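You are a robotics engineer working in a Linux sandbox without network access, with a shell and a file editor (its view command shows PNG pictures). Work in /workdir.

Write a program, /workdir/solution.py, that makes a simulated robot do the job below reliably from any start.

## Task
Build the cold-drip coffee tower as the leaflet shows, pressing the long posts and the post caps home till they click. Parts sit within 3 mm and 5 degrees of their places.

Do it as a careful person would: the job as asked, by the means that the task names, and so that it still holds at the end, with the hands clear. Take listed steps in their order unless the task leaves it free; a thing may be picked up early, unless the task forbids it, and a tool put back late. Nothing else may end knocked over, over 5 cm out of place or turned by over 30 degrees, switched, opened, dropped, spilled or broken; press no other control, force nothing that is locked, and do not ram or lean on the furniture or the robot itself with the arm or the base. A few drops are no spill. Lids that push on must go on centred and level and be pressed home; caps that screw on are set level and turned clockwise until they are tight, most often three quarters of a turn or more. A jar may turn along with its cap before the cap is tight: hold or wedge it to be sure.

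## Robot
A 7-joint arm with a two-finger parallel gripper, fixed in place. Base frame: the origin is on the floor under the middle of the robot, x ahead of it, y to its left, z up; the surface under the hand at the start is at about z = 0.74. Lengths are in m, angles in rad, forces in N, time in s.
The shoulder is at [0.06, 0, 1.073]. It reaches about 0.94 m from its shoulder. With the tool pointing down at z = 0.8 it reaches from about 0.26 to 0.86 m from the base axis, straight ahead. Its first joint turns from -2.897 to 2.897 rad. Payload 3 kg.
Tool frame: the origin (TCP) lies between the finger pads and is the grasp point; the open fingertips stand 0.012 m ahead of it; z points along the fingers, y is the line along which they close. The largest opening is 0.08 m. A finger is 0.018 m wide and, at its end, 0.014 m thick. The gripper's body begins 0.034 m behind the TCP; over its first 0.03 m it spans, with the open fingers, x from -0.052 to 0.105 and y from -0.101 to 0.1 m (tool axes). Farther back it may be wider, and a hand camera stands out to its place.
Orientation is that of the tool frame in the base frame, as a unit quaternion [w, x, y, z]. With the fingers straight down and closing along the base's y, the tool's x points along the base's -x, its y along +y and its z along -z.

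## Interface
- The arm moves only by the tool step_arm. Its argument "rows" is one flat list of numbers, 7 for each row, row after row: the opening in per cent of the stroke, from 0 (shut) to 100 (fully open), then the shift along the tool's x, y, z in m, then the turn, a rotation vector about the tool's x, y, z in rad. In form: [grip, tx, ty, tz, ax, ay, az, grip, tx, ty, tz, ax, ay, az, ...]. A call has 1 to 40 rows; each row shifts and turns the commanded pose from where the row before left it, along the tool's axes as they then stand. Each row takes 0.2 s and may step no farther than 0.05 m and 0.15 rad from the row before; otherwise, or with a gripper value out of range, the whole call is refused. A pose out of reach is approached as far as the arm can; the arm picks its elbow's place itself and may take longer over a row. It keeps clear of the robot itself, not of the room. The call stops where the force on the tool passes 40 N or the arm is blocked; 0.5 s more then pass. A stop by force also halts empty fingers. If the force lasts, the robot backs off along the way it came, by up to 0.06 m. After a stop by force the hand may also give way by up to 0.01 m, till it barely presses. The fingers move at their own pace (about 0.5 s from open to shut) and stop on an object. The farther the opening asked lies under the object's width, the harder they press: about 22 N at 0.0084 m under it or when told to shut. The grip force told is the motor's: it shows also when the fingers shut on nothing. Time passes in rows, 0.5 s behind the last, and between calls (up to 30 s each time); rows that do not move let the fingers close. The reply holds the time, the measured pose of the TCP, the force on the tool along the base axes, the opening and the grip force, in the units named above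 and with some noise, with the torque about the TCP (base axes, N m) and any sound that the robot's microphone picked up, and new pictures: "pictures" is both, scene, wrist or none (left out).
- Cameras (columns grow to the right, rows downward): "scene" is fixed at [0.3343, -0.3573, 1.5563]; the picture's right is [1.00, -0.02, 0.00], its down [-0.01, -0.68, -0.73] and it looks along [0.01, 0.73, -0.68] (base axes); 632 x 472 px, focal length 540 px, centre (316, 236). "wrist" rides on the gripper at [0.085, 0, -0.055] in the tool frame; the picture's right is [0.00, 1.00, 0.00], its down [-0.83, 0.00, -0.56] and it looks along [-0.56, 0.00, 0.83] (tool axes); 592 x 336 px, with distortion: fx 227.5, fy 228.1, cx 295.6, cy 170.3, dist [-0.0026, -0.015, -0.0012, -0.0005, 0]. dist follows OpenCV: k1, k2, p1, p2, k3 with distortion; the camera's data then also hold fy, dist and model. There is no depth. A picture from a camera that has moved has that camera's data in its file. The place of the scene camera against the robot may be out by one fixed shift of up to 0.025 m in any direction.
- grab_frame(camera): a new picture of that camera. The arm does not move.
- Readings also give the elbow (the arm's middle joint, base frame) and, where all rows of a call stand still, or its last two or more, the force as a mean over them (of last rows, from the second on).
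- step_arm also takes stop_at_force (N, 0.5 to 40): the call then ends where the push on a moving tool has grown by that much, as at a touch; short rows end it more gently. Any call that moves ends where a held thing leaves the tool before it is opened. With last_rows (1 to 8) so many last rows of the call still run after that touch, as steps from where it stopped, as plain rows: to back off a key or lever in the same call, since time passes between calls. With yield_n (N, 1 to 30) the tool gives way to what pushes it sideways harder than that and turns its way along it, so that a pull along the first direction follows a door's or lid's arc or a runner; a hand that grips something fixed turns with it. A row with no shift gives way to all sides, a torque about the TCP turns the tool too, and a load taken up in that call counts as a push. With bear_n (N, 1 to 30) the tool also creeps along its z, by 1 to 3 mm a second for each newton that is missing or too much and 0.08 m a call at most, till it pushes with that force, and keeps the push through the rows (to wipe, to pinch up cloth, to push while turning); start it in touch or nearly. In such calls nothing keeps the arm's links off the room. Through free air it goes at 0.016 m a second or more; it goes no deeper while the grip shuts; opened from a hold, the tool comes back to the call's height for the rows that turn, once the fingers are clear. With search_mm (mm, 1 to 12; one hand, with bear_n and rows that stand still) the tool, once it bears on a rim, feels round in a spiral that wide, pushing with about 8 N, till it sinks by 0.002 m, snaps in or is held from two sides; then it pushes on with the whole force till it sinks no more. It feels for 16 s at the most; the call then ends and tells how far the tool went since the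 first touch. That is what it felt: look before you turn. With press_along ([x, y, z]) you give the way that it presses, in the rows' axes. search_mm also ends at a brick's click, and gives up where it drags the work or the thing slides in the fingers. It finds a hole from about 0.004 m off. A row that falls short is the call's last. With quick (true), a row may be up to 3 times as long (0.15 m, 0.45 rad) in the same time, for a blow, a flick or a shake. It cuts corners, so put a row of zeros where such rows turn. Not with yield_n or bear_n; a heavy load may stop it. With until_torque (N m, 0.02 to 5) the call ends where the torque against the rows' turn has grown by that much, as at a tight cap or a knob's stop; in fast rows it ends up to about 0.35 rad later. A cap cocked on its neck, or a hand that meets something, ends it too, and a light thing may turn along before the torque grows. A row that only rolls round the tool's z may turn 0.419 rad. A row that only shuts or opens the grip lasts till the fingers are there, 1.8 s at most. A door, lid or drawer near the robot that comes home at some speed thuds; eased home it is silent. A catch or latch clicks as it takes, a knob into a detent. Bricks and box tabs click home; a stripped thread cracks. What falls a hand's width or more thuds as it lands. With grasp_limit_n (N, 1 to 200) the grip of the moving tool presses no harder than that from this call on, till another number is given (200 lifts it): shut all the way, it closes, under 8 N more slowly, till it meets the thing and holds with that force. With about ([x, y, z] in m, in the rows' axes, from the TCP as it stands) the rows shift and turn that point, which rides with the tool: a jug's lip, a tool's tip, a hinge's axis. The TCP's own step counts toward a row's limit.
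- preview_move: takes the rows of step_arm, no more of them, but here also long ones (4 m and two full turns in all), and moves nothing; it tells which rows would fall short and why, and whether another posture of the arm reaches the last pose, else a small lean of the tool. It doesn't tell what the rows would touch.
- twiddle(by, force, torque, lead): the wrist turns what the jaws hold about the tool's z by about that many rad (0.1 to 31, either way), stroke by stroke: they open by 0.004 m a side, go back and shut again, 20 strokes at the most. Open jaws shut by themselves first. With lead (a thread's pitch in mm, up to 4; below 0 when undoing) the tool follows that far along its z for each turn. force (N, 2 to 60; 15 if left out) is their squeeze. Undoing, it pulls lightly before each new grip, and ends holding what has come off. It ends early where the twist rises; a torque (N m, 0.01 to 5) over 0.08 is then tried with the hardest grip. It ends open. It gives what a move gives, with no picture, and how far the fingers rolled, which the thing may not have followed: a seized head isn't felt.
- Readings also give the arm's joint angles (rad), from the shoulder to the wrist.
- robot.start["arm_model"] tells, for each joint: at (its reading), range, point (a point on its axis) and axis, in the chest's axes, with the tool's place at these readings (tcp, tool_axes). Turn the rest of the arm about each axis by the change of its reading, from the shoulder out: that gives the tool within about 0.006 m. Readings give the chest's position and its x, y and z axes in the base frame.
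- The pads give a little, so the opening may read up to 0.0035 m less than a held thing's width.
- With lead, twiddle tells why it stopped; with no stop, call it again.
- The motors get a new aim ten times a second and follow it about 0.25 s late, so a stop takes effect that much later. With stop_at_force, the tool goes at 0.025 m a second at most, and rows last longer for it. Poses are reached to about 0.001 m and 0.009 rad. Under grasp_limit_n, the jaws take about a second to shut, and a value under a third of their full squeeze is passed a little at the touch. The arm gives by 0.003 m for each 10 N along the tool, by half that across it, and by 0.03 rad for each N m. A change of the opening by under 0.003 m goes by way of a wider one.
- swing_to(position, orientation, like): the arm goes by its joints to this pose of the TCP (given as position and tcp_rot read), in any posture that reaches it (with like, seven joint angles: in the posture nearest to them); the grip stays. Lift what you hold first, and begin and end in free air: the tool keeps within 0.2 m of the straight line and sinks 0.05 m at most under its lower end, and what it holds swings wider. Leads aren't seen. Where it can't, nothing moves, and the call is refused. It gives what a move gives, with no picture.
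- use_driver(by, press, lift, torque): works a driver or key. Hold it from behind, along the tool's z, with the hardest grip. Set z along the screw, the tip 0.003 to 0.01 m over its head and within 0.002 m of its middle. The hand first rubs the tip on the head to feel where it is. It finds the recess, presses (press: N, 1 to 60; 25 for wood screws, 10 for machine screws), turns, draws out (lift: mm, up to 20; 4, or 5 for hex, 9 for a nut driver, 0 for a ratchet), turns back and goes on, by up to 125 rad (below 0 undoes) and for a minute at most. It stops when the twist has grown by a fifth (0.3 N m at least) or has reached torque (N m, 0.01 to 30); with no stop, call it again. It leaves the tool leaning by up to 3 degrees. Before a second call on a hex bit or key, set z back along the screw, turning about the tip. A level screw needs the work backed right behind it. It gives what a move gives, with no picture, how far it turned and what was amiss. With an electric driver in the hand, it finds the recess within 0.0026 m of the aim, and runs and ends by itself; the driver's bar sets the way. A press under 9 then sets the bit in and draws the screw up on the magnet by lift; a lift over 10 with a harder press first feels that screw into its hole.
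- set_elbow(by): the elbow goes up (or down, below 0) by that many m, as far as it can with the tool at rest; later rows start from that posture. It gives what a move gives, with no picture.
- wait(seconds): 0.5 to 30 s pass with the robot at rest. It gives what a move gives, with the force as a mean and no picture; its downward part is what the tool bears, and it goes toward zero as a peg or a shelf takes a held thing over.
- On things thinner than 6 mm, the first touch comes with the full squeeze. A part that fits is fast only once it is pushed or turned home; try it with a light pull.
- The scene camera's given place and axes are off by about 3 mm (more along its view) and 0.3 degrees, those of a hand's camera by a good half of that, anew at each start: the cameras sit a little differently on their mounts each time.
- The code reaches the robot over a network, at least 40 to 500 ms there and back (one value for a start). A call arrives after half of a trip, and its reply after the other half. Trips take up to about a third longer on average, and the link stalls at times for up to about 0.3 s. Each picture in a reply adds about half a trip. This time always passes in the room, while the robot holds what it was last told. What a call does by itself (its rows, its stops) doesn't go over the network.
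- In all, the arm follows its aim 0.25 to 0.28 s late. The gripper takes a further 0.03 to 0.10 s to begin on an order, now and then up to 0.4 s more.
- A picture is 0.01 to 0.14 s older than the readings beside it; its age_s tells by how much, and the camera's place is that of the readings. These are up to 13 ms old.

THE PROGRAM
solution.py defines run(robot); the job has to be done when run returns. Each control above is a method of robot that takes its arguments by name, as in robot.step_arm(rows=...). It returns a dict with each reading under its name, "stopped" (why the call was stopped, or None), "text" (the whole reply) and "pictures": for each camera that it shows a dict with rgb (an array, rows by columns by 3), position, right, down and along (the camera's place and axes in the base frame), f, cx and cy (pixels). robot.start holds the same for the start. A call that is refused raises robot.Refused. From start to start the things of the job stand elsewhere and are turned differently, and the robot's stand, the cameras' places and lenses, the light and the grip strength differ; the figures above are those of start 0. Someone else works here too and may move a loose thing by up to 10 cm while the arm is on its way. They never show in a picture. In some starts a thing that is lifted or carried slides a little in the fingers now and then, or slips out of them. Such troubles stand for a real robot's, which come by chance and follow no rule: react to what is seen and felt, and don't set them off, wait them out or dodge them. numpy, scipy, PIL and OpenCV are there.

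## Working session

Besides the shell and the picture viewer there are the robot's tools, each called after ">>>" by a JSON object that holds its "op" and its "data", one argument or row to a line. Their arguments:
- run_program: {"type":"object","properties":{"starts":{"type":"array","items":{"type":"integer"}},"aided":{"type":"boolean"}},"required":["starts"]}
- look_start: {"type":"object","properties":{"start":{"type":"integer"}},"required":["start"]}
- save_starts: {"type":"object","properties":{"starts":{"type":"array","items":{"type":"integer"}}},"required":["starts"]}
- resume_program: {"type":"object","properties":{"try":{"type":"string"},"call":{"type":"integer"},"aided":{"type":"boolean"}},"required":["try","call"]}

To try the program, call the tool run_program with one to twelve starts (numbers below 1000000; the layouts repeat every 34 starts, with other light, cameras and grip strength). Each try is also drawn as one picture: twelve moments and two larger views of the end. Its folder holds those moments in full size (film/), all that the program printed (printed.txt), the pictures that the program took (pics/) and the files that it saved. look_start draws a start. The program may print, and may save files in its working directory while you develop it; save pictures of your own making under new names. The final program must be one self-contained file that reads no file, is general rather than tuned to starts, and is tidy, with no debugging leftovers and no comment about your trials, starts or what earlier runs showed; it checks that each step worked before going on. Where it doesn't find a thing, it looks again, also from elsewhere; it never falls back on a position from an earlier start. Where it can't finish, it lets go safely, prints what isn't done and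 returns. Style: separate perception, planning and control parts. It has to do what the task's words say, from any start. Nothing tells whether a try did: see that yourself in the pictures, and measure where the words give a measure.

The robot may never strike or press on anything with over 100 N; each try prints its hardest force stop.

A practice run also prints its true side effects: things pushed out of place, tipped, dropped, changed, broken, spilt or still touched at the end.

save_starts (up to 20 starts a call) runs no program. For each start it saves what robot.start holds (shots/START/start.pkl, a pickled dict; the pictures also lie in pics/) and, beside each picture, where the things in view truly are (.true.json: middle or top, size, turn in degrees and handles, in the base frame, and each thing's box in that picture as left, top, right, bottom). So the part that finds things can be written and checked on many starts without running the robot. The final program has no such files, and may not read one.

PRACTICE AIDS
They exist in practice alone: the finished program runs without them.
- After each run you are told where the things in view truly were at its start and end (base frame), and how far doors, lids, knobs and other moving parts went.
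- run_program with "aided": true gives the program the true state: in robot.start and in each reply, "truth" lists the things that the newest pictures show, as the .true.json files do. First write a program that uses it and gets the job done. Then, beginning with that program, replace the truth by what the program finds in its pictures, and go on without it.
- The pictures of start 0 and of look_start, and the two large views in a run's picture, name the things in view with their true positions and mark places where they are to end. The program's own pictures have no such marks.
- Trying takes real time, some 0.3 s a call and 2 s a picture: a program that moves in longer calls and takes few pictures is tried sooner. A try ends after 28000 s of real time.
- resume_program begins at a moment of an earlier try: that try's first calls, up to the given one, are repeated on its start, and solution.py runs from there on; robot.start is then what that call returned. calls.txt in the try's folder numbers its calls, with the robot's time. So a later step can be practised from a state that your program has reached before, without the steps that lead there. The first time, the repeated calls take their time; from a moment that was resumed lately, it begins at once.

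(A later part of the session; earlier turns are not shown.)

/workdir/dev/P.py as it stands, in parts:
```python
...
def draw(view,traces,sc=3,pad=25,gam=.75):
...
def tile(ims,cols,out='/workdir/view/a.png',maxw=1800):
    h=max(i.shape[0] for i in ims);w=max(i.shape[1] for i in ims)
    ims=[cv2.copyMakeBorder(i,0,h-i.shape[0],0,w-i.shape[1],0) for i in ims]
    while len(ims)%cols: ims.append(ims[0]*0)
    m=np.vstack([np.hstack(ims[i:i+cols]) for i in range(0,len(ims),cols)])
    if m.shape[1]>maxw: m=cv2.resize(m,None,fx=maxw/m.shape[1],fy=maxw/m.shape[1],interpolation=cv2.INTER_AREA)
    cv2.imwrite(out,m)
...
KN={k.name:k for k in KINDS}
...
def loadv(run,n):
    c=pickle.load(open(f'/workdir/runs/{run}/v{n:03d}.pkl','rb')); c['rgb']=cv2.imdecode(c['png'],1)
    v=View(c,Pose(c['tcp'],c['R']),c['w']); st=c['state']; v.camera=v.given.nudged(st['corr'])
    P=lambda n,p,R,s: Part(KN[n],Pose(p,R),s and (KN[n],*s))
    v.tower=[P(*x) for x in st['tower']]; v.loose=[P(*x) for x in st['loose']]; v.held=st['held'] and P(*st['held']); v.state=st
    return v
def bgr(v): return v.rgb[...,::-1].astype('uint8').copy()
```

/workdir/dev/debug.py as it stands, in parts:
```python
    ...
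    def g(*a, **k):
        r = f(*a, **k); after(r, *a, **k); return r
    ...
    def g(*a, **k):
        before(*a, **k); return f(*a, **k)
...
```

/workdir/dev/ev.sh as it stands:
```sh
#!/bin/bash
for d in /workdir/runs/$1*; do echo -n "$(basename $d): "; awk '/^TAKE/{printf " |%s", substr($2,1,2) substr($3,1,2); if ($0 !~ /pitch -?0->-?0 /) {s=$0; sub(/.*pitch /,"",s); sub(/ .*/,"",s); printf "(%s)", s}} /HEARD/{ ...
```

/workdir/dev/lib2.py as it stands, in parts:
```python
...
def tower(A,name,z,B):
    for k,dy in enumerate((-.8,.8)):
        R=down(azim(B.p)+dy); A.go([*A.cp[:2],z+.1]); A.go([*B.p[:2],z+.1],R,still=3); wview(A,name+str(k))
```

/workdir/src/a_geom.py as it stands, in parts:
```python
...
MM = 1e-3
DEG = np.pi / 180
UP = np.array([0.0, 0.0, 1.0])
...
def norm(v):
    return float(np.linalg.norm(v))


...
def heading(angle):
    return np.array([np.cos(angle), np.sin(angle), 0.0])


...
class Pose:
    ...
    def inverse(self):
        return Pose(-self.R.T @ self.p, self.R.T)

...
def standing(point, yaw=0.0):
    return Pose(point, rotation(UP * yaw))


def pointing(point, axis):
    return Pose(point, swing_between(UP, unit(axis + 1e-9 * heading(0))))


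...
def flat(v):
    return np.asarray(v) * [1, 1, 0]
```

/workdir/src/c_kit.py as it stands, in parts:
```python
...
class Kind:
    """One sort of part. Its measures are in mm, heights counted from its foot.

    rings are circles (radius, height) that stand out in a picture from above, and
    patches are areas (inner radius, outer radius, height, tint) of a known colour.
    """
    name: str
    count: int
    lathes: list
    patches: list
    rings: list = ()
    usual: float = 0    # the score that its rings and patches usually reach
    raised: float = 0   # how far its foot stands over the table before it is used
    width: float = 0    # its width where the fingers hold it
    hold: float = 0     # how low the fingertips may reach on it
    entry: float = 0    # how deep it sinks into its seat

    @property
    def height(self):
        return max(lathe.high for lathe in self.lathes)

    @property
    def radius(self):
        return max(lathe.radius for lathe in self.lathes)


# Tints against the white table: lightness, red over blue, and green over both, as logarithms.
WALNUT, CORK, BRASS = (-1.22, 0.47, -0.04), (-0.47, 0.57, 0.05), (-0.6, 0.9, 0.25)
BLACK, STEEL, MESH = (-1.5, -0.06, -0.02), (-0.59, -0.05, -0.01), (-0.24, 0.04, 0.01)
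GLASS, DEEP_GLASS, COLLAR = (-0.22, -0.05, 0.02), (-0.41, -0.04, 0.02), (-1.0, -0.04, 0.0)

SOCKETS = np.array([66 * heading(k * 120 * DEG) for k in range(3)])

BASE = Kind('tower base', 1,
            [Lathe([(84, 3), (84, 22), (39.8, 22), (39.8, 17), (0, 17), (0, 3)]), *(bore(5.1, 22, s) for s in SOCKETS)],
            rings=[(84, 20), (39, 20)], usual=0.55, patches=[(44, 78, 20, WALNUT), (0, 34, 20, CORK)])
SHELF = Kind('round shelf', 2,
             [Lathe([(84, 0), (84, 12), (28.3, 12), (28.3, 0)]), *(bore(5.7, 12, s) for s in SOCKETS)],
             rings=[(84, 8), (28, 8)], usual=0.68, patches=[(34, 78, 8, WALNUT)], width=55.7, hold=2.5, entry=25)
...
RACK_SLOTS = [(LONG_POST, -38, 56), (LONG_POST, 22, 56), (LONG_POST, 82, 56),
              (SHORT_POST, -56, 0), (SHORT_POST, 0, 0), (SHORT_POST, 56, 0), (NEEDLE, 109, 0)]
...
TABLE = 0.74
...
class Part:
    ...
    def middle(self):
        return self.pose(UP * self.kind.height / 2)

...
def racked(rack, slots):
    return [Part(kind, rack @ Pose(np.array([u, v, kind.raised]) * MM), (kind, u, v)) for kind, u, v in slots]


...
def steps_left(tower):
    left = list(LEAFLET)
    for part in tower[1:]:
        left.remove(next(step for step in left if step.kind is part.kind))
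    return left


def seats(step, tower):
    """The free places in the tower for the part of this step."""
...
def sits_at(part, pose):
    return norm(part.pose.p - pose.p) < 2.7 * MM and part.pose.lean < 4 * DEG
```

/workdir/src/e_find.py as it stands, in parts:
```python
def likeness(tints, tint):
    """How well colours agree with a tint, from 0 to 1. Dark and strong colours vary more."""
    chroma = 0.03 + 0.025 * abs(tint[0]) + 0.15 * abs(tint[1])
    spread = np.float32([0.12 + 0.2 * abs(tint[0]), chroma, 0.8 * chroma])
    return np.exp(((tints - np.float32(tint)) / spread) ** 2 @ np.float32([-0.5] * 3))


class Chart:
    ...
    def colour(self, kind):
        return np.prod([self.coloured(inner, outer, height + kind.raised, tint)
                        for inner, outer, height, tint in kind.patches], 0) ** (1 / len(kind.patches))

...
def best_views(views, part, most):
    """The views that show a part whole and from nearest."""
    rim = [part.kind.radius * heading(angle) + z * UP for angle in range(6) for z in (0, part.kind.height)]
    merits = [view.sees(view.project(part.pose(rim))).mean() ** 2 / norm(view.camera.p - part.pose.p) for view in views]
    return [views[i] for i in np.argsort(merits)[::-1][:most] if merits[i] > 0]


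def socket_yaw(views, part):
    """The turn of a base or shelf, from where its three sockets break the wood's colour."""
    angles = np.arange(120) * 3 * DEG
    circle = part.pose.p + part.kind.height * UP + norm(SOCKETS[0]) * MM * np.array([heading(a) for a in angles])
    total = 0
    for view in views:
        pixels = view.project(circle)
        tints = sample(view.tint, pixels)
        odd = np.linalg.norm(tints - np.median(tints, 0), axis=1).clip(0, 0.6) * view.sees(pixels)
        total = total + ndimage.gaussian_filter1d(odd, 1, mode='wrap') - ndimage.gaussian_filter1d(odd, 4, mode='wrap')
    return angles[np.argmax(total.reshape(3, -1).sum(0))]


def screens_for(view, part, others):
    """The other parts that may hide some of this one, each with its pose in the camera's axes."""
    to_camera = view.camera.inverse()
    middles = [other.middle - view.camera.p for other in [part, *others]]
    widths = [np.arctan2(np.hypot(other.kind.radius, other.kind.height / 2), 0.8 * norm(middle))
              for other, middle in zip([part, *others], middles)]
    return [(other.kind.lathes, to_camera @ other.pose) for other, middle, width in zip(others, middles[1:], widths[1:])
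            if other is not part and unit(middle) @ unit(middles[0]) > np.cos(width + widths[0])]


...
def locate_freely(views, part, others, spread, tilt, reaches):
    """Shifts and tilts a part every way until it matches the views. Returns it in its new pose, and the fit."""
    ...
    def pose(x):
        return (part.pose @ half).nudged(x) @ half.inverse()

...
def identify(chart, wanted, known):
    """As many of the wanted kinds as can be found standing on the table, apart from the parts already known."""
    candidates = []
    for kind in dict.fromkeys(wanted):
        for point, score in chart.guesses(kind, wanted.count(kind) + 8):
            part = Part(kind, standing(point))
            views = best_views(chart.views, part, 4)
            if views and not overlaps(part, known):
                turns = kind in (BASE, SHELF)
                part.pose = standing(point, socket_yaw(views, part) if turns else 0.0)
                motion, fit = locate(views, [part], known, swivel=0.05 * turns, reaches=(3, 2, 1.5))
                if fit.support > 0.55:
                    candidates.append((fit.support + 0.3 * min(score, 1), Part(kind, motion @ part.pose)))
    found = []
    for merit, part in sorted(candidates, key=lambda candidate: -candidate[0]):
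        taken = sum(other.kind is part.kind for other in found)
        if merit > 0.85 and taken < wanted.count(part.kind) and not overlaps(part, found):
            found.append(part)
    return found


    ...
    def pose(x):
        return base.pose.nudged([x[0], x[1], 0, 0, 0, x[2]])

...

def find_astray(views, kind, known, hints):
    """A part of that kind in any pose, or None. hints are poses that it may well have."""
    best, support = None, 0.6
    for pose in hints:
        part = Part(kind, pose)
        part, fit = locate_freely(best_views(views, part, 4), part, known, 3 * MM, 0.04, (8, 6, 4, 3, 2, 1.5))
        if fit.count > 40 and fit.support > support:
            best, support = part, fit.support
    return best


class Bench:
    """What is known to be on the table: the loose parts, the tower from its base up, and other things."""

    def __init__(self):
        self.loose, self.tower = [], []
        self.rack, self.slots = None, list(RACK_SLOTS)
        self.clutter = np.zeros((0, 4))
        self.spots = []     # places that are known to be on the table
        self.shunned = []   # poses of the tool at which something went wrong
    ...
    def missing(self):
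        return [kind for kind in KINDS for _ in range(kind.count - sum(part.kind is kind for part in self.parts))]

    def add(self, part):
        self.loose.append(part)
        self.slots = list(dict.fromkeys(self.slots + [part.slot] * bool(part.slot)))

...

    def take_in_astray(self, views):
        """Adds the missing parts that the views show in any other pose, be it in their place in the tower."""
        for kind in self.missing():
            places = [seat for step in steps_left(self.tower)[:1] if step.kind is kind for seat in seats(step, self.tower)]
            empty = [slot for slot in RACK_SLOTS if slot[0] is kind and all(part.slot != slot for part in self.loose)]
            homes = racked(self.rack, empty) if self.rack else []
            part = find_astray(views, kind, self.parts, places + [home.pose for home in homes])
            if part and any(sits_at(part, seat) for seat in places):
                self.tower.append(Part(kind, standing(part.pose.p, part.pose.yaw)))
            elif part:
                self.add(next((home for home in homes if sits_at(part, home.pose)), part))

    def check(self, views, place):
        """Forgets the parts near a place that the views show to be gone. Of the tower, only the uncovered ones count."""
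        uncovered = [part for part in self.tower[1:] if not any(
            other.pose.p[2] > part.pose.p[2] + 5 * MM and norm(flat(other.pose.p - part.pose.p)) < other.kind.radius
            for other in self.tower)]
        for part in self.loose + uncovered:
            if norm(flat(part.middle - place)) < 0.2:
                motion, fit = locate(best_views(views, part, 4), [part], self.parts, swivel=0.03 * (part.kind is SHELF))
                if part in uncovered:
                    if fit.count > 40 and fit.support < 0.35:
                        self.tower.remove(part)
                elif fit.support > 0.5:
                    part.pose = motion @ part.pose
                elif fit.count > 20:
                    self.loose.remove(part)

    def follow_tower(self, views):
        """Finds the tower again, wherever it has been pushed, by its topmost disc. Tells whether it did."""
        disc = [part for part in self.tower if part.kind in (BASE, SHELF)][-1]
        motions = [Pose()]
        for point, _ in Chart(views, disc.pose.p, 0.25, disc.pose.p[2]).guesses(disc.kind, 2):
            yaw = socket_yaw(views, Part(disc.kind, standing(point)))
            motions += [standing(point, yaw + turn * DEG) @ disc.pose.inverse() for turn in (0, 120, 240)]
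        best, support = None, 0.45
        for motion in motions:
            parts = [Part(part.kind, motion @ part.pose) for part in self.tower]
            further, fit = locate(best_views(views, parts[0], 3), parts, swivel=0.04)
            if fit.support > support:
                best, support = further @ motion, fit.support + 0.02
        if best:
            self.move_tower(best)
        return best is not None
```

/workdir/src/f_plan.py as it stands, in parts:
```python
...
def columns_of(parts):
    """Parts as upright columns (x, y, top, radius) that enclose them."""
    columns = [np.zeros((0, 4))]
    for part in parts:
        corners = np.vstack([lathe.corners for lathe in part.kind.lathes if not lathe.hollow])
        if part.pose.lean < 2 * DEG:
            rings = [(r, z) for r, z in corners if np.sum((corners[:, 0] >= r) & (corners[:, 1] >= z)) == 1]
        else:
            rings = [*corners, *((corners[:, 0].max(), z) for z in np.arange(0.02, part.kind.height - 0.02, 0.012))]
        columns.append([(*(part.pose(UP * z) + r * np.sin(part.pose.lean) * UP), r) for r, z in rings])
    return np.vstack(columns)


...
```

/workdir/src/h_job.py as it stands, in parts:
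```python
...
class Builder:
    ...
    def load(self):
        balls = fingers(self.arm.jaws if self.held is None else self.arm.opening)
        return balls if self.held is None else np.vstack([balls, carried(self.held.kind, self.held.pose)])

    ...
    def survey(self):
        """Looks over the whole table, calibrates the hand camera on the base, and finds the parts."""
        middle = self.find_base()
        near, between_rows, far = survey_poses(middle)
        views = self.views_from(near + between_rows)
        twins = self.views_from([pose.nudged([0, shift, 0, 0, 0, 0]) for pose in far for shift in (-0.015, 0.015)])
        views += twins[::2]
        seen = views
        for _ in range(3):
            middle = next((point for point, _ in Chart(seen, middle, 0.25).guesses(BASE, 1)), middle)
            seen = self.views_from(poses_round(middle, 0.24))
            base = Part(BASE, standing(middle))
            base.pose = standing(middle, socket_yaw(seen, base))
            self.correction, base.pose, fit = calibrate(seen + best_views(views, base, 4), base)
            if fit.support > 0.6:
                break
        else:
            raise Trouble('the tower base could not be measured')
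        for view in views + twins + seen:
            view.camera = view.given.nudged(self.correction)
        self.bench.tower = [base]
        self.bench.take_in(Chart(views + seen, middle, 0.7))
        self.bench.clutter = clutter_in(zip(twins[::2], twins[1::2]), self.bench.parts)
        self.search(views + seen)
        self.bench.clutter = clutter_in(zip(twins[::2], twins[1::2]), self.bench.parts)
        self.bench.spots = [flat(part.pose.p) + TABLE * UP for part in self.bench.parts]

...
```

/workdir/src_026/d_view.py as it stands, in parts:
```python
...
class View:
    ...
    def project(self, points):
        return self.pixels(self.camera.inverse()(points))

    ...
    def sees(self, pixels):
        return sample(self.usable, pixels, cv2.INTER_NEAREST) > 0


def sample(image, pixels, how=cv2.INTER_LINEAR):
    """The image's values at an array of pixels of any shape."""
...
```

```bash
cd /workdir; dev/ev.sh 027 | sed 's/\(<[^>]*>\)\( \1\)\+/\1.../g' | cut -c1-600; grep -n -B12 -A12 "STOP" runs/027_start46/log.txt | head -70 | cut -c1-420
```

```text
027_start39:  |glca(20->20) |poca(10->10) |lopo p SNAP |lopo(10->10) p SNAP |lopo(20->20) p SNAP |glca |fuli |rosh |grcy |fidi |shli |shpo |shpo |shpo x |rosh |poca SNAP |poca SNAP |poca SNAP |wafl |flli(10->10) |vane(10->10) END cpu 80 s, t 1216, calls 470, tower 20, clicks 6
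027_start41:  |poca |lopo p SNAP |lopo p SNAP |lopo p SNAP |glca |fuli |rosh POP |grcy |fidi |shli |shpo |shpo(-10->-10) |shpo |rosh |poca SNAP |poca(10->10) SNAP |poca SNAP p p p SNAP |wafl |flli(-34->-34) |vane END cpu 77 s, t 1068, calls 468, tower 20, clicks 6
027_start42:  |lopo p SNAP |lopo THUD <part slipped out of the fingers> |lopo p SNAP <long post is nowhere to be seen>... <arm was stopped (out of reach)> <long post is nowhere to be seen>... END cpu 250 s, t 1300, calls 438, tower 3, clicks 2
027_start46:  |poca(20->20) |poca |lopo p SNAP |lopo p SNAP |lopo p SNAP |glca |fuli |rosh POP |grcy |fidi(10->10) SNAP |shli |shpo |shpo |shpo |rosh |poca <arm was stopped (out of reach)> |poca SNAP |poca(-20->-20) POP <arm was stopped (stopped in row 18: the arm was blocked (forearm on something outside); the commanded pose is now the measured one)> SNAP |poca(20->20) POP <arm was stopped (stopped in row 40: the arm was blocked (forearm on something outside); the commanded pose is now the measured one)> |poca(-20->-20) <arm was stopped (stopped in row 36: the arm was blocked (forearm on some
027_start47:  |lopo p SNAP |lopo THUD <part slipped out of the fingers> |lopo x p SNAP <long post is nowhere to be seen>... END cpu 218 s, t 2242, calls 825, tower 3, clicks 2
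027_start49:  |fuli |poca(-10->-10) |lopo p SNAP |lopo p SNAP |lopo p SNAP |glca |fuli |rosh POP x |grcy |fidi |shli(10->10) |shpo |shpo |shpo |rosh |poca(-42->-42) SNAP |poca(-34->-34) SNAP |poca(10->10) SNAP p p p p p p p p p p p p p p p p SNAP POP p p |wafl |flli |vane SNAP END cpu 84 s, t 1258, calls 580, tower 20, clicks 6
027_start59:  |fuli |lopo p SNAP |lopo p SNAP |lopo p SNAP |glca |fuli |rosh |grcy |fidi |shli |shpo(10->10) |shpo |shpo <part slipped out of the fingers> <short post is nowhere to be seen>... END cpu 151 s, t 2553, calls 1000, tower 12, clicks 3
027_start65:  |lopo p SNAP |lopo p SNAP |lopo p SNAP |glca |fuli |rosh |grcy(34->34) |fidi |shli |shpo(-10->-10) |shpo |shpo |rosh |poca(10->10) SNAP |poca(-34->-34) SNAP |poca SNAP |wafl |flli(20->20) |vane END cpu 75 s, t 1072, calls 460, tower 20, clicks 6
211-    v76 inhand slid [ 0.2  0.6  0.  -2.4  0.8  2.1] foot [-0.2  0.5  0.1] sup 0.93 n 345 w 56.3
212-    v76 locate tower13 [ 0.   0.2 -3.2] sup 0.87 n 563
213-    settle 0.4/8 1.2/5 0.4/7
214-    feel -26 mm 3.5 N free F [-0.8  0.7 -1.2] w 56.3 foot [331.3 402.8 291.1]
215-    v77 locate round shelf [0.4 0.2 0.6] sup 0.98 n 414
216-    v77 locate tower14 [0.4 0.2 0.5] sup 0.89 n 645
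217-    v77 locate round shelf [0.  0.  0.2] sup 0.98 n 414
218-TAKE post cap call 324 t 777 at [338.5 134.1   0. ] lean 0 pitch 0->0 turn 4->-10 side 0 cost 6.4 goal [378.  449.5 301.5] lean 0
219-    v78 locate post cap [-0.3  1.  -0. ] sup 0.98 n 57
220-    settle 0.9/3
221-    v79 inhand firm [ 0.4  1.   0.1  0.1 -0.  -0. ] foot [-0.9  0.7 -0.1] sup 0.95 n 37 w 19.5
222-    v79 inhand slid [-0.2  0.7  0.6 -0.2 -2.8 -0. ] foot [-0.2  0.7 -0.6] sup 0.97 n 36 w 19.5
223:      STOP call 333 ['position: [0.3388, 0.1353, 1.0311]', 'contact_force: [0.1, 0.5, -0.7]', 'grip_width: 0.0195', 'gripper_force: 27.2', 'joint angles: [2.854, 0.942, -2.424, 2.801, 0.599, 1.21, -0.574]', "out of reach, approached as far as the arm can: row 7 (row 7: the arm would meet the robot's body; short by 0.028 m and 0.0 rad)", "joints allow a turn about the tool's z of: [0.0, -2.967]"]
224-  TROUBLE ('the arm was stopped (out of reach)',) call 333
225-    feel 0 mm 12.0 N free F [ 0.1  0.5 -0.7] w 19.5 foot [338.9 136.5 276.7]
226-    v80 inhand firm [-0.4 -0.2 -0.  -0.   0.1  0. ] foot [0.5 0.  0. ] sup 0.97 n 36 w 19.5
227-    v80 inhand slid [  1.2  -3.3  -5.8 -10.   -7.1  -0. ] foot [ 0.6 -3.7  5.8] sup 0.33 n 45 w 19.5
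228-    feel -16 mm 3.5 N touch F [ 0.2  0.  -0.1] w 19.5 foot [337.9 134.8  -0.1]
229-  ADD post cap [337.9 134.8   0. ] lean 0 to 0
230-  CHECK views [81, 82, 83] at [338.8 135.3 291.1] missing []
231-  take_in 3 views; missing []
232-TAKE post cap call 347 t 850 at [337.6 134.    0. ] lean 0 pitch 0->0 turn 4->-10 side 0 cost 6.4 goal [378.  449.5 301.5] lean 0
233-    v84 locate post cap [ 0.3  0.5 -0. ] sup 0.95 n 57
234-    settle 0.5/9 0.2/3
235-    v85 inhand firm [-0.2  1.1  0.   0.2  0.1 -0. ] foot [-0.4  1.1 -0. ] sup 0.95 n 37 w 19.2
--
237-    v86 inhand firm [ 0.2 -0.1  0.  -0.  -0.  -0. ] foot [-0.1 -0.2 -0. ] sup 0.94 n 36 w 19.2
238-    v86 inhand slid [-0.1 -0.2  0.2 -0.1 -0.6  0. ] foot [ 0.2 -0.2 -0.2] sup 0.94 n 36 w 19.2
239-    v86 locate tower14 [-0.2  0.1 -0.9] sup 0.80 n 650
240-    feel -10 mm 3.5 N free F [ 0.6  0.2 -0.8] w 19.2 foot [377.6 449.4 324.5]
241-    settle 0.2/7 0.2/9 0.3/7
242-      HEARD  snap net 4 call 363 F [0.5 0.  0.3] z 315.7
243-    feel -18 mm 3.5 N touch F [0.5 0.  0.3] w 19.2 foot [378.1 449.6 301.2]
244-    v87 locate post cap [-0.2 -0.1  0. ] sup 0.87 n 30
245-    v87 locate tower15 [ 0.2 -0.1  4.6] sup 0.74 n 497
246-    v87 locate post cap [-0.2 -0.3 -0. ] sup 0.86 n 29
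247-TAKE post cap call 366 t 900 at [622.4 391.4   0. ] lean 0 pitch -20->-20 turn -65->-38 side 0 cost 15.6 goal [267.5 419.8 301.5] lean 0
248-      HEARD  pop net 3 call 369 F [ 0.9 -0.1  0. ] z 110.2
249:      STOP call 369 ['position: [0.6229, 0.3924, 0.8502]', 'contact_force: [0.9, -0.1, 0.0]', 'grip_width: 0.0383', 'gripper_force: 0.2', 'joint angles: [1.325, 1.412, -1.396, 1.381, 1.553, 1.737, 0.49]', "joints allow a turn about the tool's z of: [1.571, -4.014]", 'the forearm leant on something, up to 43 N', 'heard: pop', 'hardest press of base, trunk or arm so far: 41 N', 'stops so far: 1', 'stopped in row 18
250-  TROUBLE ('the arm was stopped (stopped in row 18: the arm was blocked (forearm on something outside); the commanded pose is now the measured one)',) call 369
251-    feel 0 mm 12.0 N free F [ 0.9 -0.1  0. ] w 38.3 tip [619.4 394.5  98.9]
252-      HEARD  snap net 4 call 370 F [0.2 0.9 0.2] z 259.7
253-  CHECK views [88, 89, 90] at [622.9 392.4 110.2] missing []
254-  take_in 3 views; missing []
255-TAKE post cap call 375 t 941 at [622.7 389.2   0. ] lean 0 pitch 20->20 turn 115->-38 side 0 cost 15.9 goal [267.5 419.8 301.5] lean 0
256-      HEARD  pop net 3 call 377 F [ 0.4 -0.3  0.1] z 74.5
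257:      STOP call 377 ['position: [0.626, 0.3915, 0.8145]', 'contact_force: [0.4, -0.3, 0.1]', 'grip_width: 0.0375', 'gripper_force: 0.0', 'joint angles: [1.244, 1.265, -1.127, 1.368, 1.342, 1.518, -2.639]', "joints allow a turn about the tool's z of: [4.712, -1.047]", 'the forearm leant on something, up to 60 N', 'heard: pop', 'hardest press of base, trunk or arm so far: 59 N', 'stops so far: 2', 'stopped in row 4
258-  TROUBLE ('the arm was stopped (stopped in row 40: the arm was blocked (forearm on something outside); the commanded pose is now the measured one)',) call 377
259-    feel 0 mm 12.0 N free F [ 0.4 -0.3  0.1] w 37.5 tip [622.5 393.6  63.2]
260-  CHECK views [91, 92, 93] at [626.  391.5  74.5] missing []
261-  take_in 3 views; missing []
262-TAKE post cap call 383 t 981 at [622.5 389.1   0. ] lean 0 pitch -20->-20 turn -65->-38 side 0 cost 16.0 goal [267.5 419.8 301.5] lean 0
263:      STOP call 385 ['position: [0.6239, 0.3909, 0.8359]', 'contact_force: [-0.4, 0.4, -0.6]', 'grip_width: 0.0381', 'gripper_force: 0.0', 'joint angles: [1.312, 1.381, -1.328, 1.384, 1.51, 1.672, 0.489]', "joints allow a turn about the tool's z of: [1.571, -4.189]", 'the forearm leant on something, up to 38 N', 'hardest press of base, trunk or arm so far: 59 N', 'stops so far: 3', 'stopped in row 36: the arm was
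264-  TROUBLE ('the arm was stopped (stopped in row 36: the arm was blocked (forearm on something outside); the commanded pose is now the measured one)',) call 385
265-    feel 0 mm 12.0 N free F [-0.4  0.4 -0.6] w 38.1 tip [620.4 393.1  84.6]
266-  CHECK views [94, 95, 96] at [623.9 390.9  95.9] missing []
267-  take_in 3 views; missing []
268-TAKE post cap call 391 t 1026 at [622.6 389.3   0. ] lean 0 pitch -20->-20 turn -45->-38 side 0 cost 16.8 goal [267.5 419.8 301.5] lean 0
269:      STOP call 393 ['position: [0.624, 0.3919, 0.8483]', 'contact_force: [-0.3, 0.3, 0.2]', 'grip_width: 0.0383', 'gripper_force: 0.1', 'joint angles: [1.267, 1.403, -1.361, 1.257, 1.428, 1.763, 0.222]', "joints allow a turn about the tool's z of: [1.745, -3.84]", 'the forearm leant on something, up to 44 N', 'hardest press of base, trunk or arm so far: 59 N', 'stops so far: 4', 'stopped in row 34: the arm was b
270-  TROUBLE ('the arm was stopped (stopped in row 34: the arm was blocked (forearm on something outside); the commanded pose is now the measured one)',) call 393
271-    feel 0 mm 12.0 N free F [-0.3  0.3  0.2] w 38.3 tip [620.  392.7  97. ]
272-  CHECK views [97, 98, 99] at [624.  391.9 108.3] missing []
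273-  take_in 3 views; missing []
274-TAKE post cap call 399 t 1069 at [622.6 389.3   0. ] lean 0 pitch -20->-20 turn -85->-38 side 0 cost 16.9 goal [267.5 419.8 301.5] lean 0
275:      STOP call 401 ['position: [0.6247, 0.3926, 0.8419]', 'contact_force: [1.0, 0.4, 0.8]', 'grip_width: 0.038', 'gripper_force: 0.0', 'joint angles: [1.384, 1.386, -1.361, 1.506, 1.625, 1.62, 0.77]', "joints allow a turn about the tool's z of: [1.222, -4.363]", 'the forearm leant on something, up to 46 N', 'hardest press of base, trunk or arm so far: 59 N', 'stops so far: 5', 'stopped in row 35: the arm was blo
276-  TROUBLE ('the arm was stopped (stopped in row 35: the arm was blocked (forearm on something outside); the commanded pose is now the measured one)',) call 401
277-    feel 0 mm 12.0 N free F [1.  0.4 0.8] w 38.0 tip [622.2 395.9  90.6]
278-  CHECK views [100, 101, 102] at [624.7 392.6 101.9] missing []
279-  take_in 3 views; missing []
280-TAKE post cap call 407 t 1115 at [622.7 389.1   0. ] lean 0 pitch 20->20 turn 85->-38 side 0 cost 17.1 goal [267.5 419.8 301.5] lean 0
```

View /workdir/runs/027_start46/film.png

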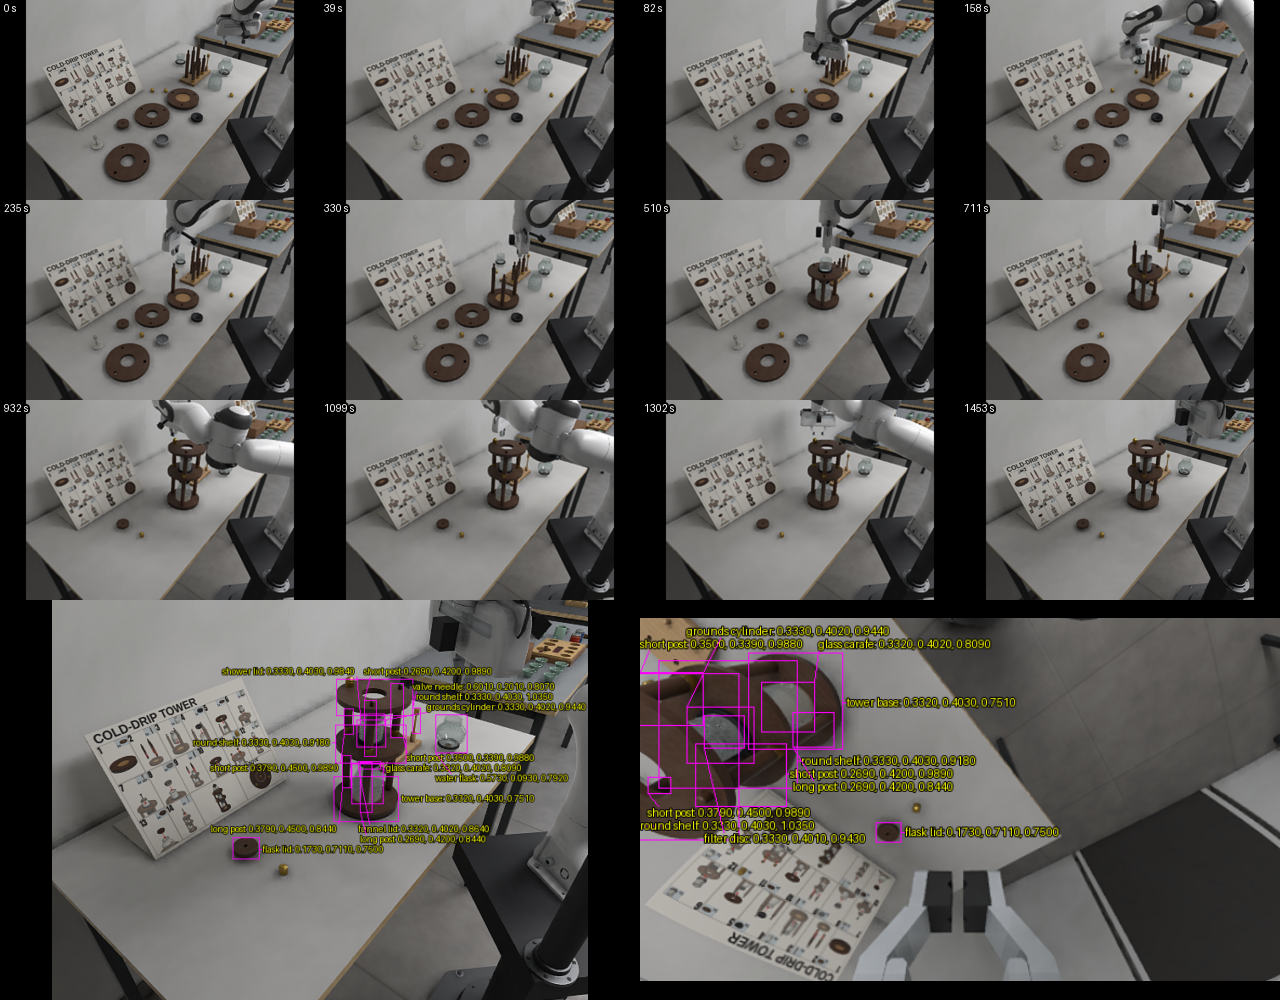

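```bash
cd /workdir; sed -n '325,336p' runs/027_start46/calls.txt | cut -c1-250; ls runs/027_start46 | grep -v "^v[0-9]"; python - <<'E'
import pickle
s=pickle.load(open('/workdir/shots/0/start.pkl','rb'))
import pprint; pprint.pprint(s['arm_model'],width=200); print(s['text'])
E
grep -h "STOP" runs/027_start42/log.txt | cut -c1-500
```

```text
325 782.6 s step_arm
326 791.3 s step_arm
327 796.6 s step_arm
328 797.5 s step_arm
329 798.7 s step_arm
330 800.8 s step_arm
331 801.9 s step_arm
332 804.0 s step_arm
333 808.1 s step_arm
334 809.4 s step_arm
335 818.1 s step_arm
336 821.4 s step_arm
calls.txt
film
film.png
log.txt
pics
printed.txt
solution.py
state_end.pkl
{'at': [1.23971, -0.09721, 0.31468, 2.119, 0.03334, 1.11561, 1.53816],
 'axis': [[0.0, 0.0, 1.0], [-0.9457, 0.3251, 0.0], [-0.0316, -0.0918, 0.9953], [-0.9994, 0.0179, -0.03], [0.0293, 0.8976, -0.4398], [-0.9995, 0.0326, 0.0], [0.0, -0.0002, -1.0]],
 'point': [[0.06, 0.0, 0.0], [0.06, 0.0, 0.0], [0.05, -0.029, 0.3145], [0.0513, 0.0531, 0.3221], [0.061, 0.4341, 0.2273], [0.061, 0.4341, 0.2273], [0.0638, 0.5221, 0.1203]],
 'range': [[-2.86234, 2.86234], [-1.72788, 1.72788], [-2.86234, 2.86234], [0.10472, 3.03687], [-2.86234, 2.86234], [-0.57596, 3.12414], [-3.64774, 2.07694]],
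 'slides': [False, False, False, False, False, False, False],
 'tcp': [0.0638, 0.5221, 0.0203],
 'tool_axes': [[-1.0, 0.0, 0.0], [0.0, 1.0, -0.0002], [0.0, -0.0002, -1.0]]}
t: 0.0
position: [0.0637, 0.5219, 1.0932]
tcp_rot: [0.0, 0.0, 1.0, 0.0]
contact_force: [-0.1, -0.3, -0.3]
torque: [-0.03, 0.02, 0.0]
grip_width: 0.0802
gripper_force: 0.1
joint angles: [1.239, -0.098, 0.314, 2.119, 0.033, 1.115, 1.538]
elbow: [0.0504, 0.0521, 1.3967]
chest position: [-0.0001, 0.0001, 1.0731]
chest axes: [[1.0, 0.0, 0.0], [0.0, 1.0, 0.0], [0.0, 0.0, 1.0]]
      STOP call 75 ['position: [0.5215, 0.4648, 1.1414]', 'contact_force: [-0.8, 0.8, 0.1]', 'grip_width: 0.0001', 'gripper_force: 23.0', 'joint angles: [0.843, 0.309, -0.065, 1.477, 0.019, 1.358, 0.553]', "joints allow a turn about the tool's z of: [1.571, -4.363]", 'stopped in row 1: the held thing left the tool; the commanded pose is now the measured one']
      STOP call 437 ['position: [0.1246, 0.78, 1.0456]', 'contact_force: [0.1, 0.3, 0.3]', 'grip_width: 0.004', 'gripper_force: 0.1', 'joint angles: [1.248, 1.196, 1.073, 0.442, -0.965, 1.716, -2.185]', 'out of reach, approached as far as the arm can: row 2 (row 2: the arm is stretched; short by 0.009 m and 0.0 rad)', "joints allow a turn about the tool's z of: [4.363, -1.396]"]
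```

```bash
cd /workdir; for s in 42 47 59; do grep -m1 -B6 -A5 "slipped" runs/027_start$s/log.txt | cut -c1-200; done; cat > dev/t.py <<'E'
exec(open('/workdir/dev/P.py').read())
ims=[]
for a in sys.argv[1:]:
    run,ns=a.split(':')
    ims+=[bgr(loadv(run,int(n))) for n in ns.split(',')]
tile(ims,3)
E
python dev/t.py $(for s in 42 47 59; do echo 027_start$s:$(grep -m1 "CHECK" runs/027_start$s/log.txt | sed 's/.*views \[\([^]]*\)\].*/\1/; s/ //g'); done)
```

```text
    v24 locate long post [-0.2 -0.1  0. ] sup 0.95 n 85
    settle 0.5/5 0.4/5
    v25 inhand firm [-0.3  0.2  0.   1.3 -3.2 -0. ] foot [ 0.1 -0.5 -0. ] sup 0.91 n 78 w 9.4
    v25 inhand slid [  0.2  -0.    0.5  -8.1 -28.8  -0. ] foot [ 5.5 -0.5 -0.5] sup 0.77 n 82 w 9.4
      HEARD  thud net 1 call 74 F [-0.3 -0.5  0.2] z 401.3
      STOP call 75 ['position: [0.5215, 0.4648, 1.1414]', 'contact_force: [-0.8, 0.8, 0.1]', 'grip_width: 0.0001', 'gripper_force: 23.0', 'joint angles: [0.843, 0.309, -0.065, 1.477, 0.019, 1.358, 0.5
  TROUBLE ('the part slipped out of the fingers',) call 75
    feel 0 mm 12.0 N free F [-0.8  0.8  0.1] w 0.1 tip [521.5 464.8 389.4]
  follow_tower True [523.1 464.6   0. ]
  CHECK views [26, 27, 28] at [521.5 464.8 401.4] missing ['long post']
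  take_in 3 views; missing ['long post']
  ASTRAY long post views [26, 27, 28] -> None
    v24 locate long post [ 0.1 -0.5 -0. ] sup 0.84 n 88
    settle 0.3/7
    v25 inhand firm [ 0.3 -0.1  0.  -0.5  1.9  0. ] foot [ 0.1 -0.1 -0. ] sup 0.91 n 80 w 9.7
    v25 inhand slid [ 0.2 -0.2  0.2 -3.3  7.5  0. ] foot [ 1.3 -0.1 -0.2] sup 0.80 n 80 w 9.7
      HEARD  thud net 1 call 72 F [2.  1.6 0.9] z 402.0
      STOP call 72 ['position: [0.3976, -0.5544, 1.142]', 'contact_force: [2.0, 1.6, 0.9]', 'grip_width: 0.0002', 'gripper_force: 20.1', 'joint angles: [-1.145, 0.288, 0.141, 1.508, -0.042, 1.346, 0.5
  TROUBLE ('the part slipped out of the fingers',) call 72
    feel 0 mm 12.0 N free F [2.  1.6 0.9] w 0.2 tip [ 397.6 -554.4  390. ]
  follow_tower True [ 460.1 -454.3    0. ]
  CHECK views [26, 27, 28] at [ 397.6 -554.4  402. ] missing ['long post']
  take_in 3 views; missing ['long post']
  ASTRAY long post views [26, 27, 28] -> None
TAKE short post call 272 t 628 at [685.2 240.5  18. ] lean 0 pitch 0->0 turn -52->2 side 0 cost 1.0 goal [434.3 349.6 185.7] lean 0
    v67 locate short post [-0.1  0.4  0. ] sup 0.93 n 118
    settle 0.7/10 0.6/6
    v68 inhand firm [ 0.2 -0.3 -0.   1.5 -1.3 -0. ] foot [-0.3 -0.2  0. ] sup 0.97 n 102 w 9.4
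    v68 inhand slid [ 0.5 -0.3 -0.4  2.  -0.8 -0. ] foot [-0.5 -0.2  0.4] sup 0.97 n 102 w 9.4
      STOP call 282 ['position: [0.6832, 0.2404, 1.1027]', 'contact_force: [-1.3, 0.1, 1.0]', 'grip_width: 0.0', 'gripper_force: 22.4', 'joint angles: [0.963, 0.461, -0.754, 1.487, 0.321, 1.319, 0.721
  TROUBLE ('the part slipped out of the fingers',) call 282
    feel 0 mm 12.0 N free F [-1.3  0.1  1. ] w 0.0 tip [683.2 240.4 350.7]
    v69 locate short post [-0.3  1.4 -0. ] sup 0.97 n 29
  CHECK views [69, 70, 71] at [683.2 240.4 362.7] missing ['short post']
  take_in 3 views; missing ['short post']
  ASTRAY short post views [69, 70, 71] -> None
```

View /workdir/view/a.png

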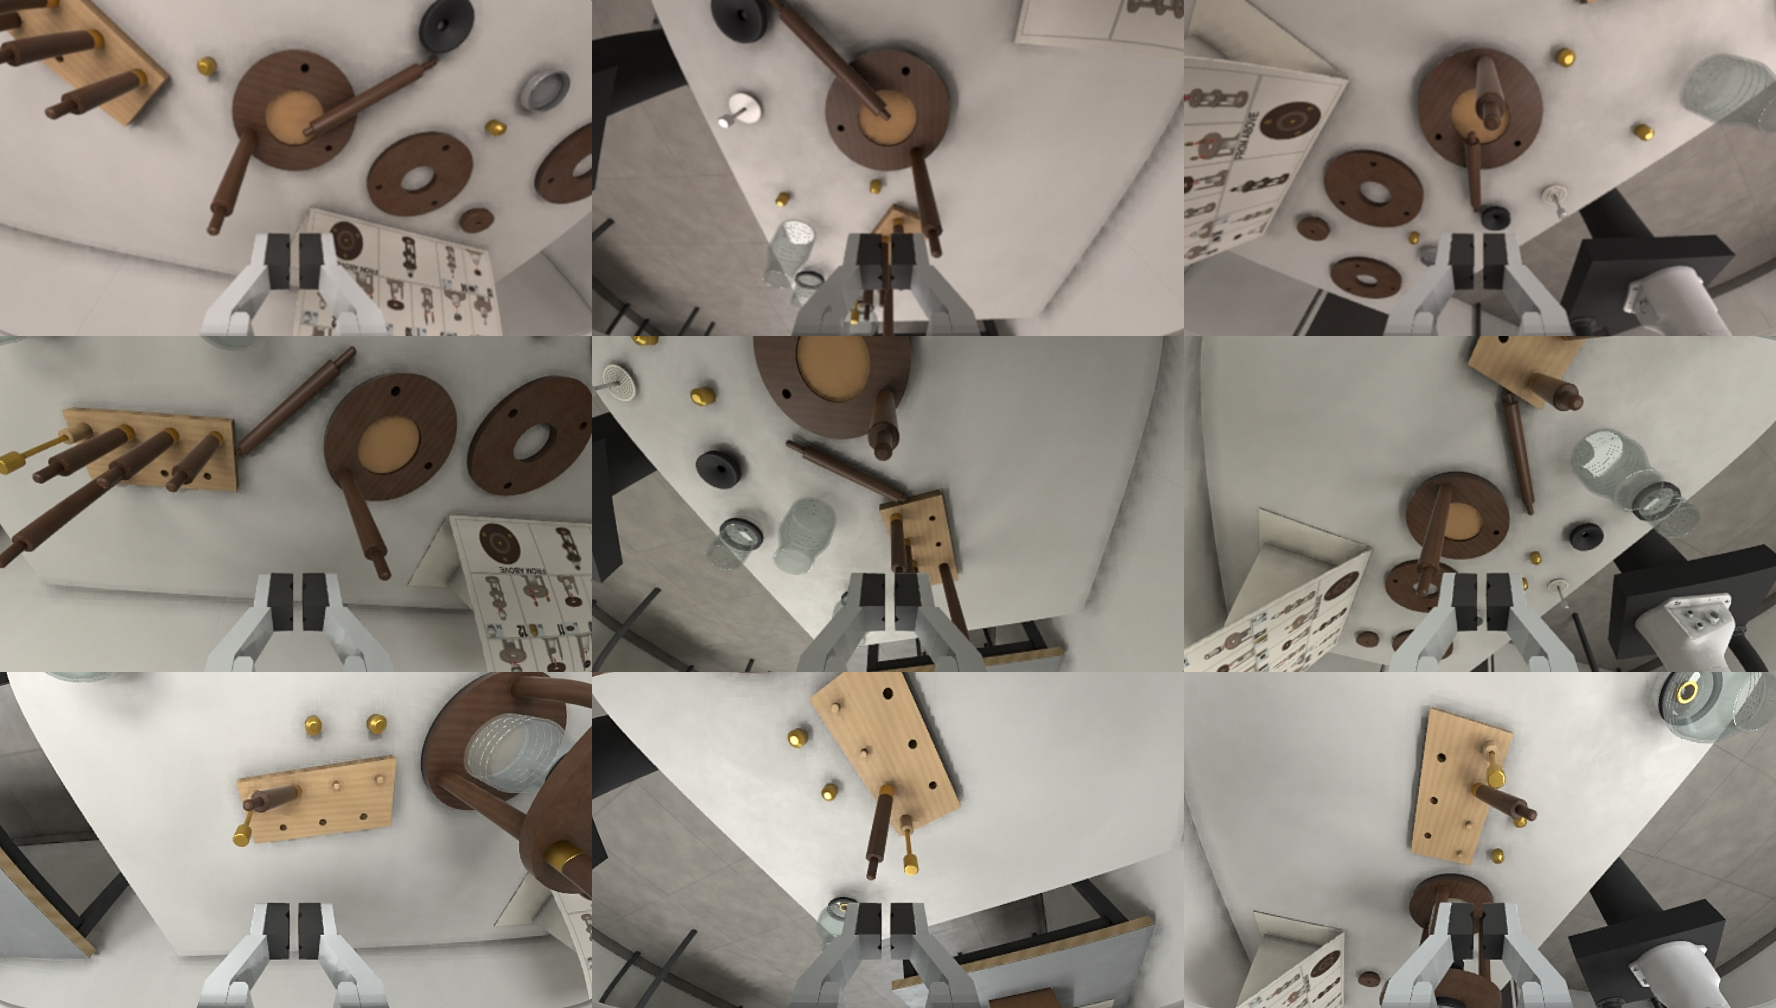

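```bash
cd /workdir; cat > dev/ed.py <<'E'
def sub(f, a, b, n=1):
    f='/workdir/src/'+f; s=open(f).read(); assert s.count(a)>=1, (f,a); open(f,'w').write(s.replace(a,b) if n==0 else s.replace(a,b,n))
def between(f, a, z, b):
    f='/workdir/src/'+f; s=open(f).read(); i=s.index(a); j=s.index(z,i) if z else len(s); open(f,'w').write(s[:i]+b+s[j:])
E
python - <<'E'
exec(open('/workdir/dev/ed.py').read())
sub('c_kit.py','''    @property
    def radius(self):
        return max(lathe.radius for lathe in self.lathes)
''','''    @property
    def radius(self):
        return max(lathe.radius for lathe in self.lathes)

    @property
    def tints(self):
        return {tint for *_, tint in self.patches}

    @cached_property
    def corners(self):
        return np.vstack([lathe.corners for lathe in self.lathes if not lathe.hollow])

    def hull(self, count):
        """Rings of that many points round its corners."""
        return np.array([r * heading(2 * np.pi * k / count) + z * UP for r, z in self.corners if r for k in range(count)])
''')
sub('f_plan.py','''        corners = np.vstack([lathe.corners for lathe in part.kind.lathes if not lathe.hollow])
''','''        corners = part.kind.corners
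''')
f='e_find.py'
between(f,'def socket_yaw(','def screens_for','''def with_sockets(views, part):
    """A base or shelf, turned about its axis to where its three sockets break the wood's colour."""
    angles = np.arange(120) * 3 * DEG
    circle = part.pose(part.kind.height * UP + norm(SOCKETS[0]) * MM * np.array([heading(a) for a in angles]))
    total = np.zeros(len(angles))
    for view in views:
        pixels = view.project(circle)
        tints = sample(view.tint, pixels)
        odd = np.linalg.norm(tints - np.median(tints, 0), axis=1).clip(0, 0.6) * view.sees(pixels)
        total += ndimage.gaussian_filter1d(odd, 1, mode='wrap') - ndimage.gaussian_filter1d(odd, 4, mode='wrap')
    return Part(part.kind, part.pose @ standing((0, 0, 0), angles[np.argmax(total.reshape(3, -1).sum(0))]))


''')
sub(f,"                part.pose = standing(point, socket_yaw(views, part) if turns else 0.0)\n","                part = with_sockets(views, part) if turns else part\n")
sub(f,'''            yaw = socket_yaw(views, Part(disc.kind, standing(point)))
''','''            yaw = with_sockets(views, Part(disc.kind, standing(point))).pose.yaw
''')
sub('h_job.py','''            base = Part(BASE, standing(middle))
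            base.pose = standing(middle, socket_yaw(seen, base))
''','''            base = with_sockets(seen, Part(BASE, standing(middle)))
''')
between(f,'def find_astray(','class Bench:','''def evidence(view, kind, known):
    """For each pixel, from -1 to 1: whether it has the colour of this kind. Known parts and the fingers count nothing."""
    alike = cv2.dilate(np.max([likeness(view.tint, tint) for tint in kind.tints], 0), None)
    signs = np.clip(3 * alike - 1, -1, 1)
    for same in (False, True):
        covered = np.zeros(signs.shape, np.uint8)
        for part in known:
            points = view.camera.inverse()(part.pose(part.kind.hull(12)))
            if bool(part.kind.tints & kind.tints) == same and points[:, 2].min() > 0.01:
                cv2.fillConvexPoly(covered, cv2.convexHull(view.pixels(points).clip(-1e4, 1e4).astype(np.int32)), 1)
        signs = np.where(cv2.dilate(covered, None, iterations=3), 0 if same else signs.clip(0), signs)
    return (signs * view.usable).astype(np.float32)


def directions(spacing):
    """Unit vectors all round, about that many rad apart, among them the level and the upright ones."""
    leans = np.linspace(0, np.pi, 2 * int(np.ceil(np.pi / 2 / spacing)) + 1)
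    return np.array([np.sin(lean) * heading(angle) + np.cos(lean) * UP for lean in leans
                     for angle in np.linspace(0, 2 * np.pi, int(2 * np.pi * np.sin(lean) / spacing) + 1, endpoint=False)])


def stray_guesses(views, kind, known, middle, half, ceiling):
    """Poses of any lean in which a part of this kind would fill space that has its colour from all sides, the best first."""
    cell = max(4 * MM, half / 100)
    corner = flat(middle) + [-half, -half, TABLE + cell / 2]
    size = np.array([2 * half, 2 * half, ceiling - TABLE]) // cell
    cells = corner + cell * np.moveaxis(np.indices(size.astype(int), dtype=np.float32), 0, -1)
    total, count = 0, 0
    for view in views:
        pixels = view.project(cells)
        total, count = total + sample(evidence(view, kind, known), pixels), count + view.sees(pixels)
    cloud = total / (count + 1)

    half_axis = UP * kind.height / 2
    body = kind.hull(6) - half_axis
    body = body[np.hypot(*body.T[:2]) > kind.radius / 2] * [0.7, 0.7, 0.85]
    if kind.height > 2.2 * kind.radius:
        body = np.vstack([body, np.linspace(-0.9, 0.9, 12)[:, None] * half_axis])
    extent = max(kind.radius, kind.height / 2)
    smooth = ndimage.uniform_filter(cloud, 2 * int(0.6 * kind.radius / cell) + 1, mode='nearest').ravel()
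    centres = cells.reshape(-1, 3)[np.argsort(-smooth)[:3000]]
    guesses = []
    for axis in directions(min(0.012 / extent, 0.5)):
        turned = pointing((0, 0, 0), axis)
        index = np.clip((centres[:, None] + turned(body) - corner) / cell + 0.5, 0, size - 1).astype(int)
        scores = cloud[index[..., 0], index[..., 1], index[..., 2]].mean(1)
        gap = centres[:, 2] + turned(kind.hull(8) - half_axis)[:, 2].min() - TABLE
        scores = np.where(gap > -cell, scores - 0.1 * np.tanh(gap / 0.02), -1)
        for _ in range(3):
            best = scores.argmax()
            guesses.append((scores[best], centres[best], axis))
            scores[np.linalg.norm(centres - centres[best], axis=1) < 0.03] = -1
    chosen = []
    for score, centre, axis in sorted(guesses, key=lambda guess: -guess[0]):
        if score > 0.05 and len(chosen) < 90 and sum(norm(centre - other) < 0.03 for other, _ in chosen) < 40:
            chosen.append((centre, axis))
    return [pointing(centre - axis * kind.height / 2, axis) for centre, axis in chosen if kind is not SHELF or axis[2] > 0]


def find_astray(views, kind, known, guesses):
    """The part of that kind that the views show near one of the guessed poses, or None."""
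    def refined(part, most, *limits):
        seen = best_views(views, part, most)
        part, fit = locate_freely(seen, with_sockets(seen, part) if kind is SHELF else part, known, *limits)
        twin = any(other.kind is kind and norm(other.middle - part.middle) < 0.01 for other in known)
        return part, fit.support * fit.count / (fit.count + 8) * (not twin)

    rough = sorted((refined(Part(kind, pose), 3, 8 * MM, 0.15, (10, 6, 3, 2)) for pose in guesses), key=lambda pair: -pair[1])
    part, support = max((refined(part, 6, 3 * MM, 0.06, (5, 3, 2, 1.5, 1.5)) for part, _ in rough[:6]),
                        key=lambda pair: pair[1], default=(None, 0))
    if support < 0.55:
        return None
    return Part(kind, standing(part.pose.p, part.pose.yaw)) if part.pose.lean < 2 * DEG else part


''')
between(f,'    def take_in_astray(','    def check(','''    def take_in_astray(self, views, middle, half):
        """Adds the missing parts that the views show in any other pose, be it in their place in the tower."""
        ceiling = max(part.middle[2] for part in self.tower) + 0.12
        for kind in self.missing():
            places = [seat for step in steps_left(self.tower)[:1] if step.kind is kind for seat in seats(step, self.tower)]
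            empty = [slot for slot in RACK_SLOTS if slot[0] is kind and all(part.slot != slot for part in self.loose)]
            homes = racked(self.rack, empty) if self.rack else []
            guesses = stray_guesses(views, kind, self.parts, middle, half, ceiling)
            part = find_astray(views, kind, self.parts, places + [home.pose for home in homes] + guesses)
            if part and any(sits_at(part, seat) for seat in places):
                self.tower.append(part)
            elif part:
                self.add(next((home for home in homes if sits_at(part, home.pose)), part))

''')
E
cat > dev/astray.py <<'E'
exec(open('/workdir/dev/P.py').read())
import time,re
def one(run,ns,kind=None,half=.25):
    V=[loadv(run,n) for n in ns]; v=V[-1]
    B=Bench(); B.tower,B.loose=v.tower,v.loose
    out=[]
    for k in ([KN[kind]] if kind else B.missing()):
        mid=np.mean([x.tool.p for x in V],0); t=time.time()
        G=stray_guesses(V,k,B.parts,mid,half,max(p.middle[2] for p in B.tower)+.12); t1=time.time()
        p=find_astray(V,k,B.parts,G); t2=time.time()
        if p:
            q,f=locate_freely(V,p,B.parts,1e-5,1e-5,(1.5,))
            r=np.argmin([norm(g.p-p.pose.p)+norm(g(UP*k.height)-p.pose(UP*k.height)) for g in G])
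            print(run,ns,k.name,'mid',(p.middle-[0,0,TABLE])*1e3,'lean %.0f to %.0f sup %.2f n %d; guess %d of %d, %.1f+%.1f s'%(p.pose.lean/DEG,np.arctan2(*p.pose.axis[1::-1])/DEG,f.support,f.count,r,len(G),t1-t,t2-t1))
            out+=[cv2.resize(im,None,fx=300/max(im.shape),fy=300/max(im.shape)) for im in [draw(x,[tr],3,15) for x,tr in zip(V,f.traces) if len(tr.pixels)>3]][:3]
        else: print(run,ns,k.name,'NONE',len(G),'%.1f+%.1f s'%(t1-t,t2-t1))
    return out
if __name__=='__main__':
    ims=[]
    for a in sys.argv[1:]:
        run,ns=a.split(':'); ims+=one(run,[int(n) for n in ns.split(',')])
    if ims: tile(ims,6)
E
python dev/astray.py 027_start42:26,27,28 027_start47:26,27,28 027_start59:69,70,71
```

```text
027_start42 [26, 27, 28] long post mid [424.44 477.03  28.55] lean 105 to 179 sup 0.92 n 344; guess 9 of 90, 6.1+8.1 s
027_start47 [26, 27, 28] long post mid [ 346.49 -528.78    7.12] lean 90 to 90 sup 0.48 n 375; guess 0 of 90, 5.1+7.7 s
027_start59 [69, 70, 71] short post mid [684.63 214.9   81.65] lean 24 to -90 sup 0.99 n 238; guess 1 of 90, 4.0+6.1 s
```

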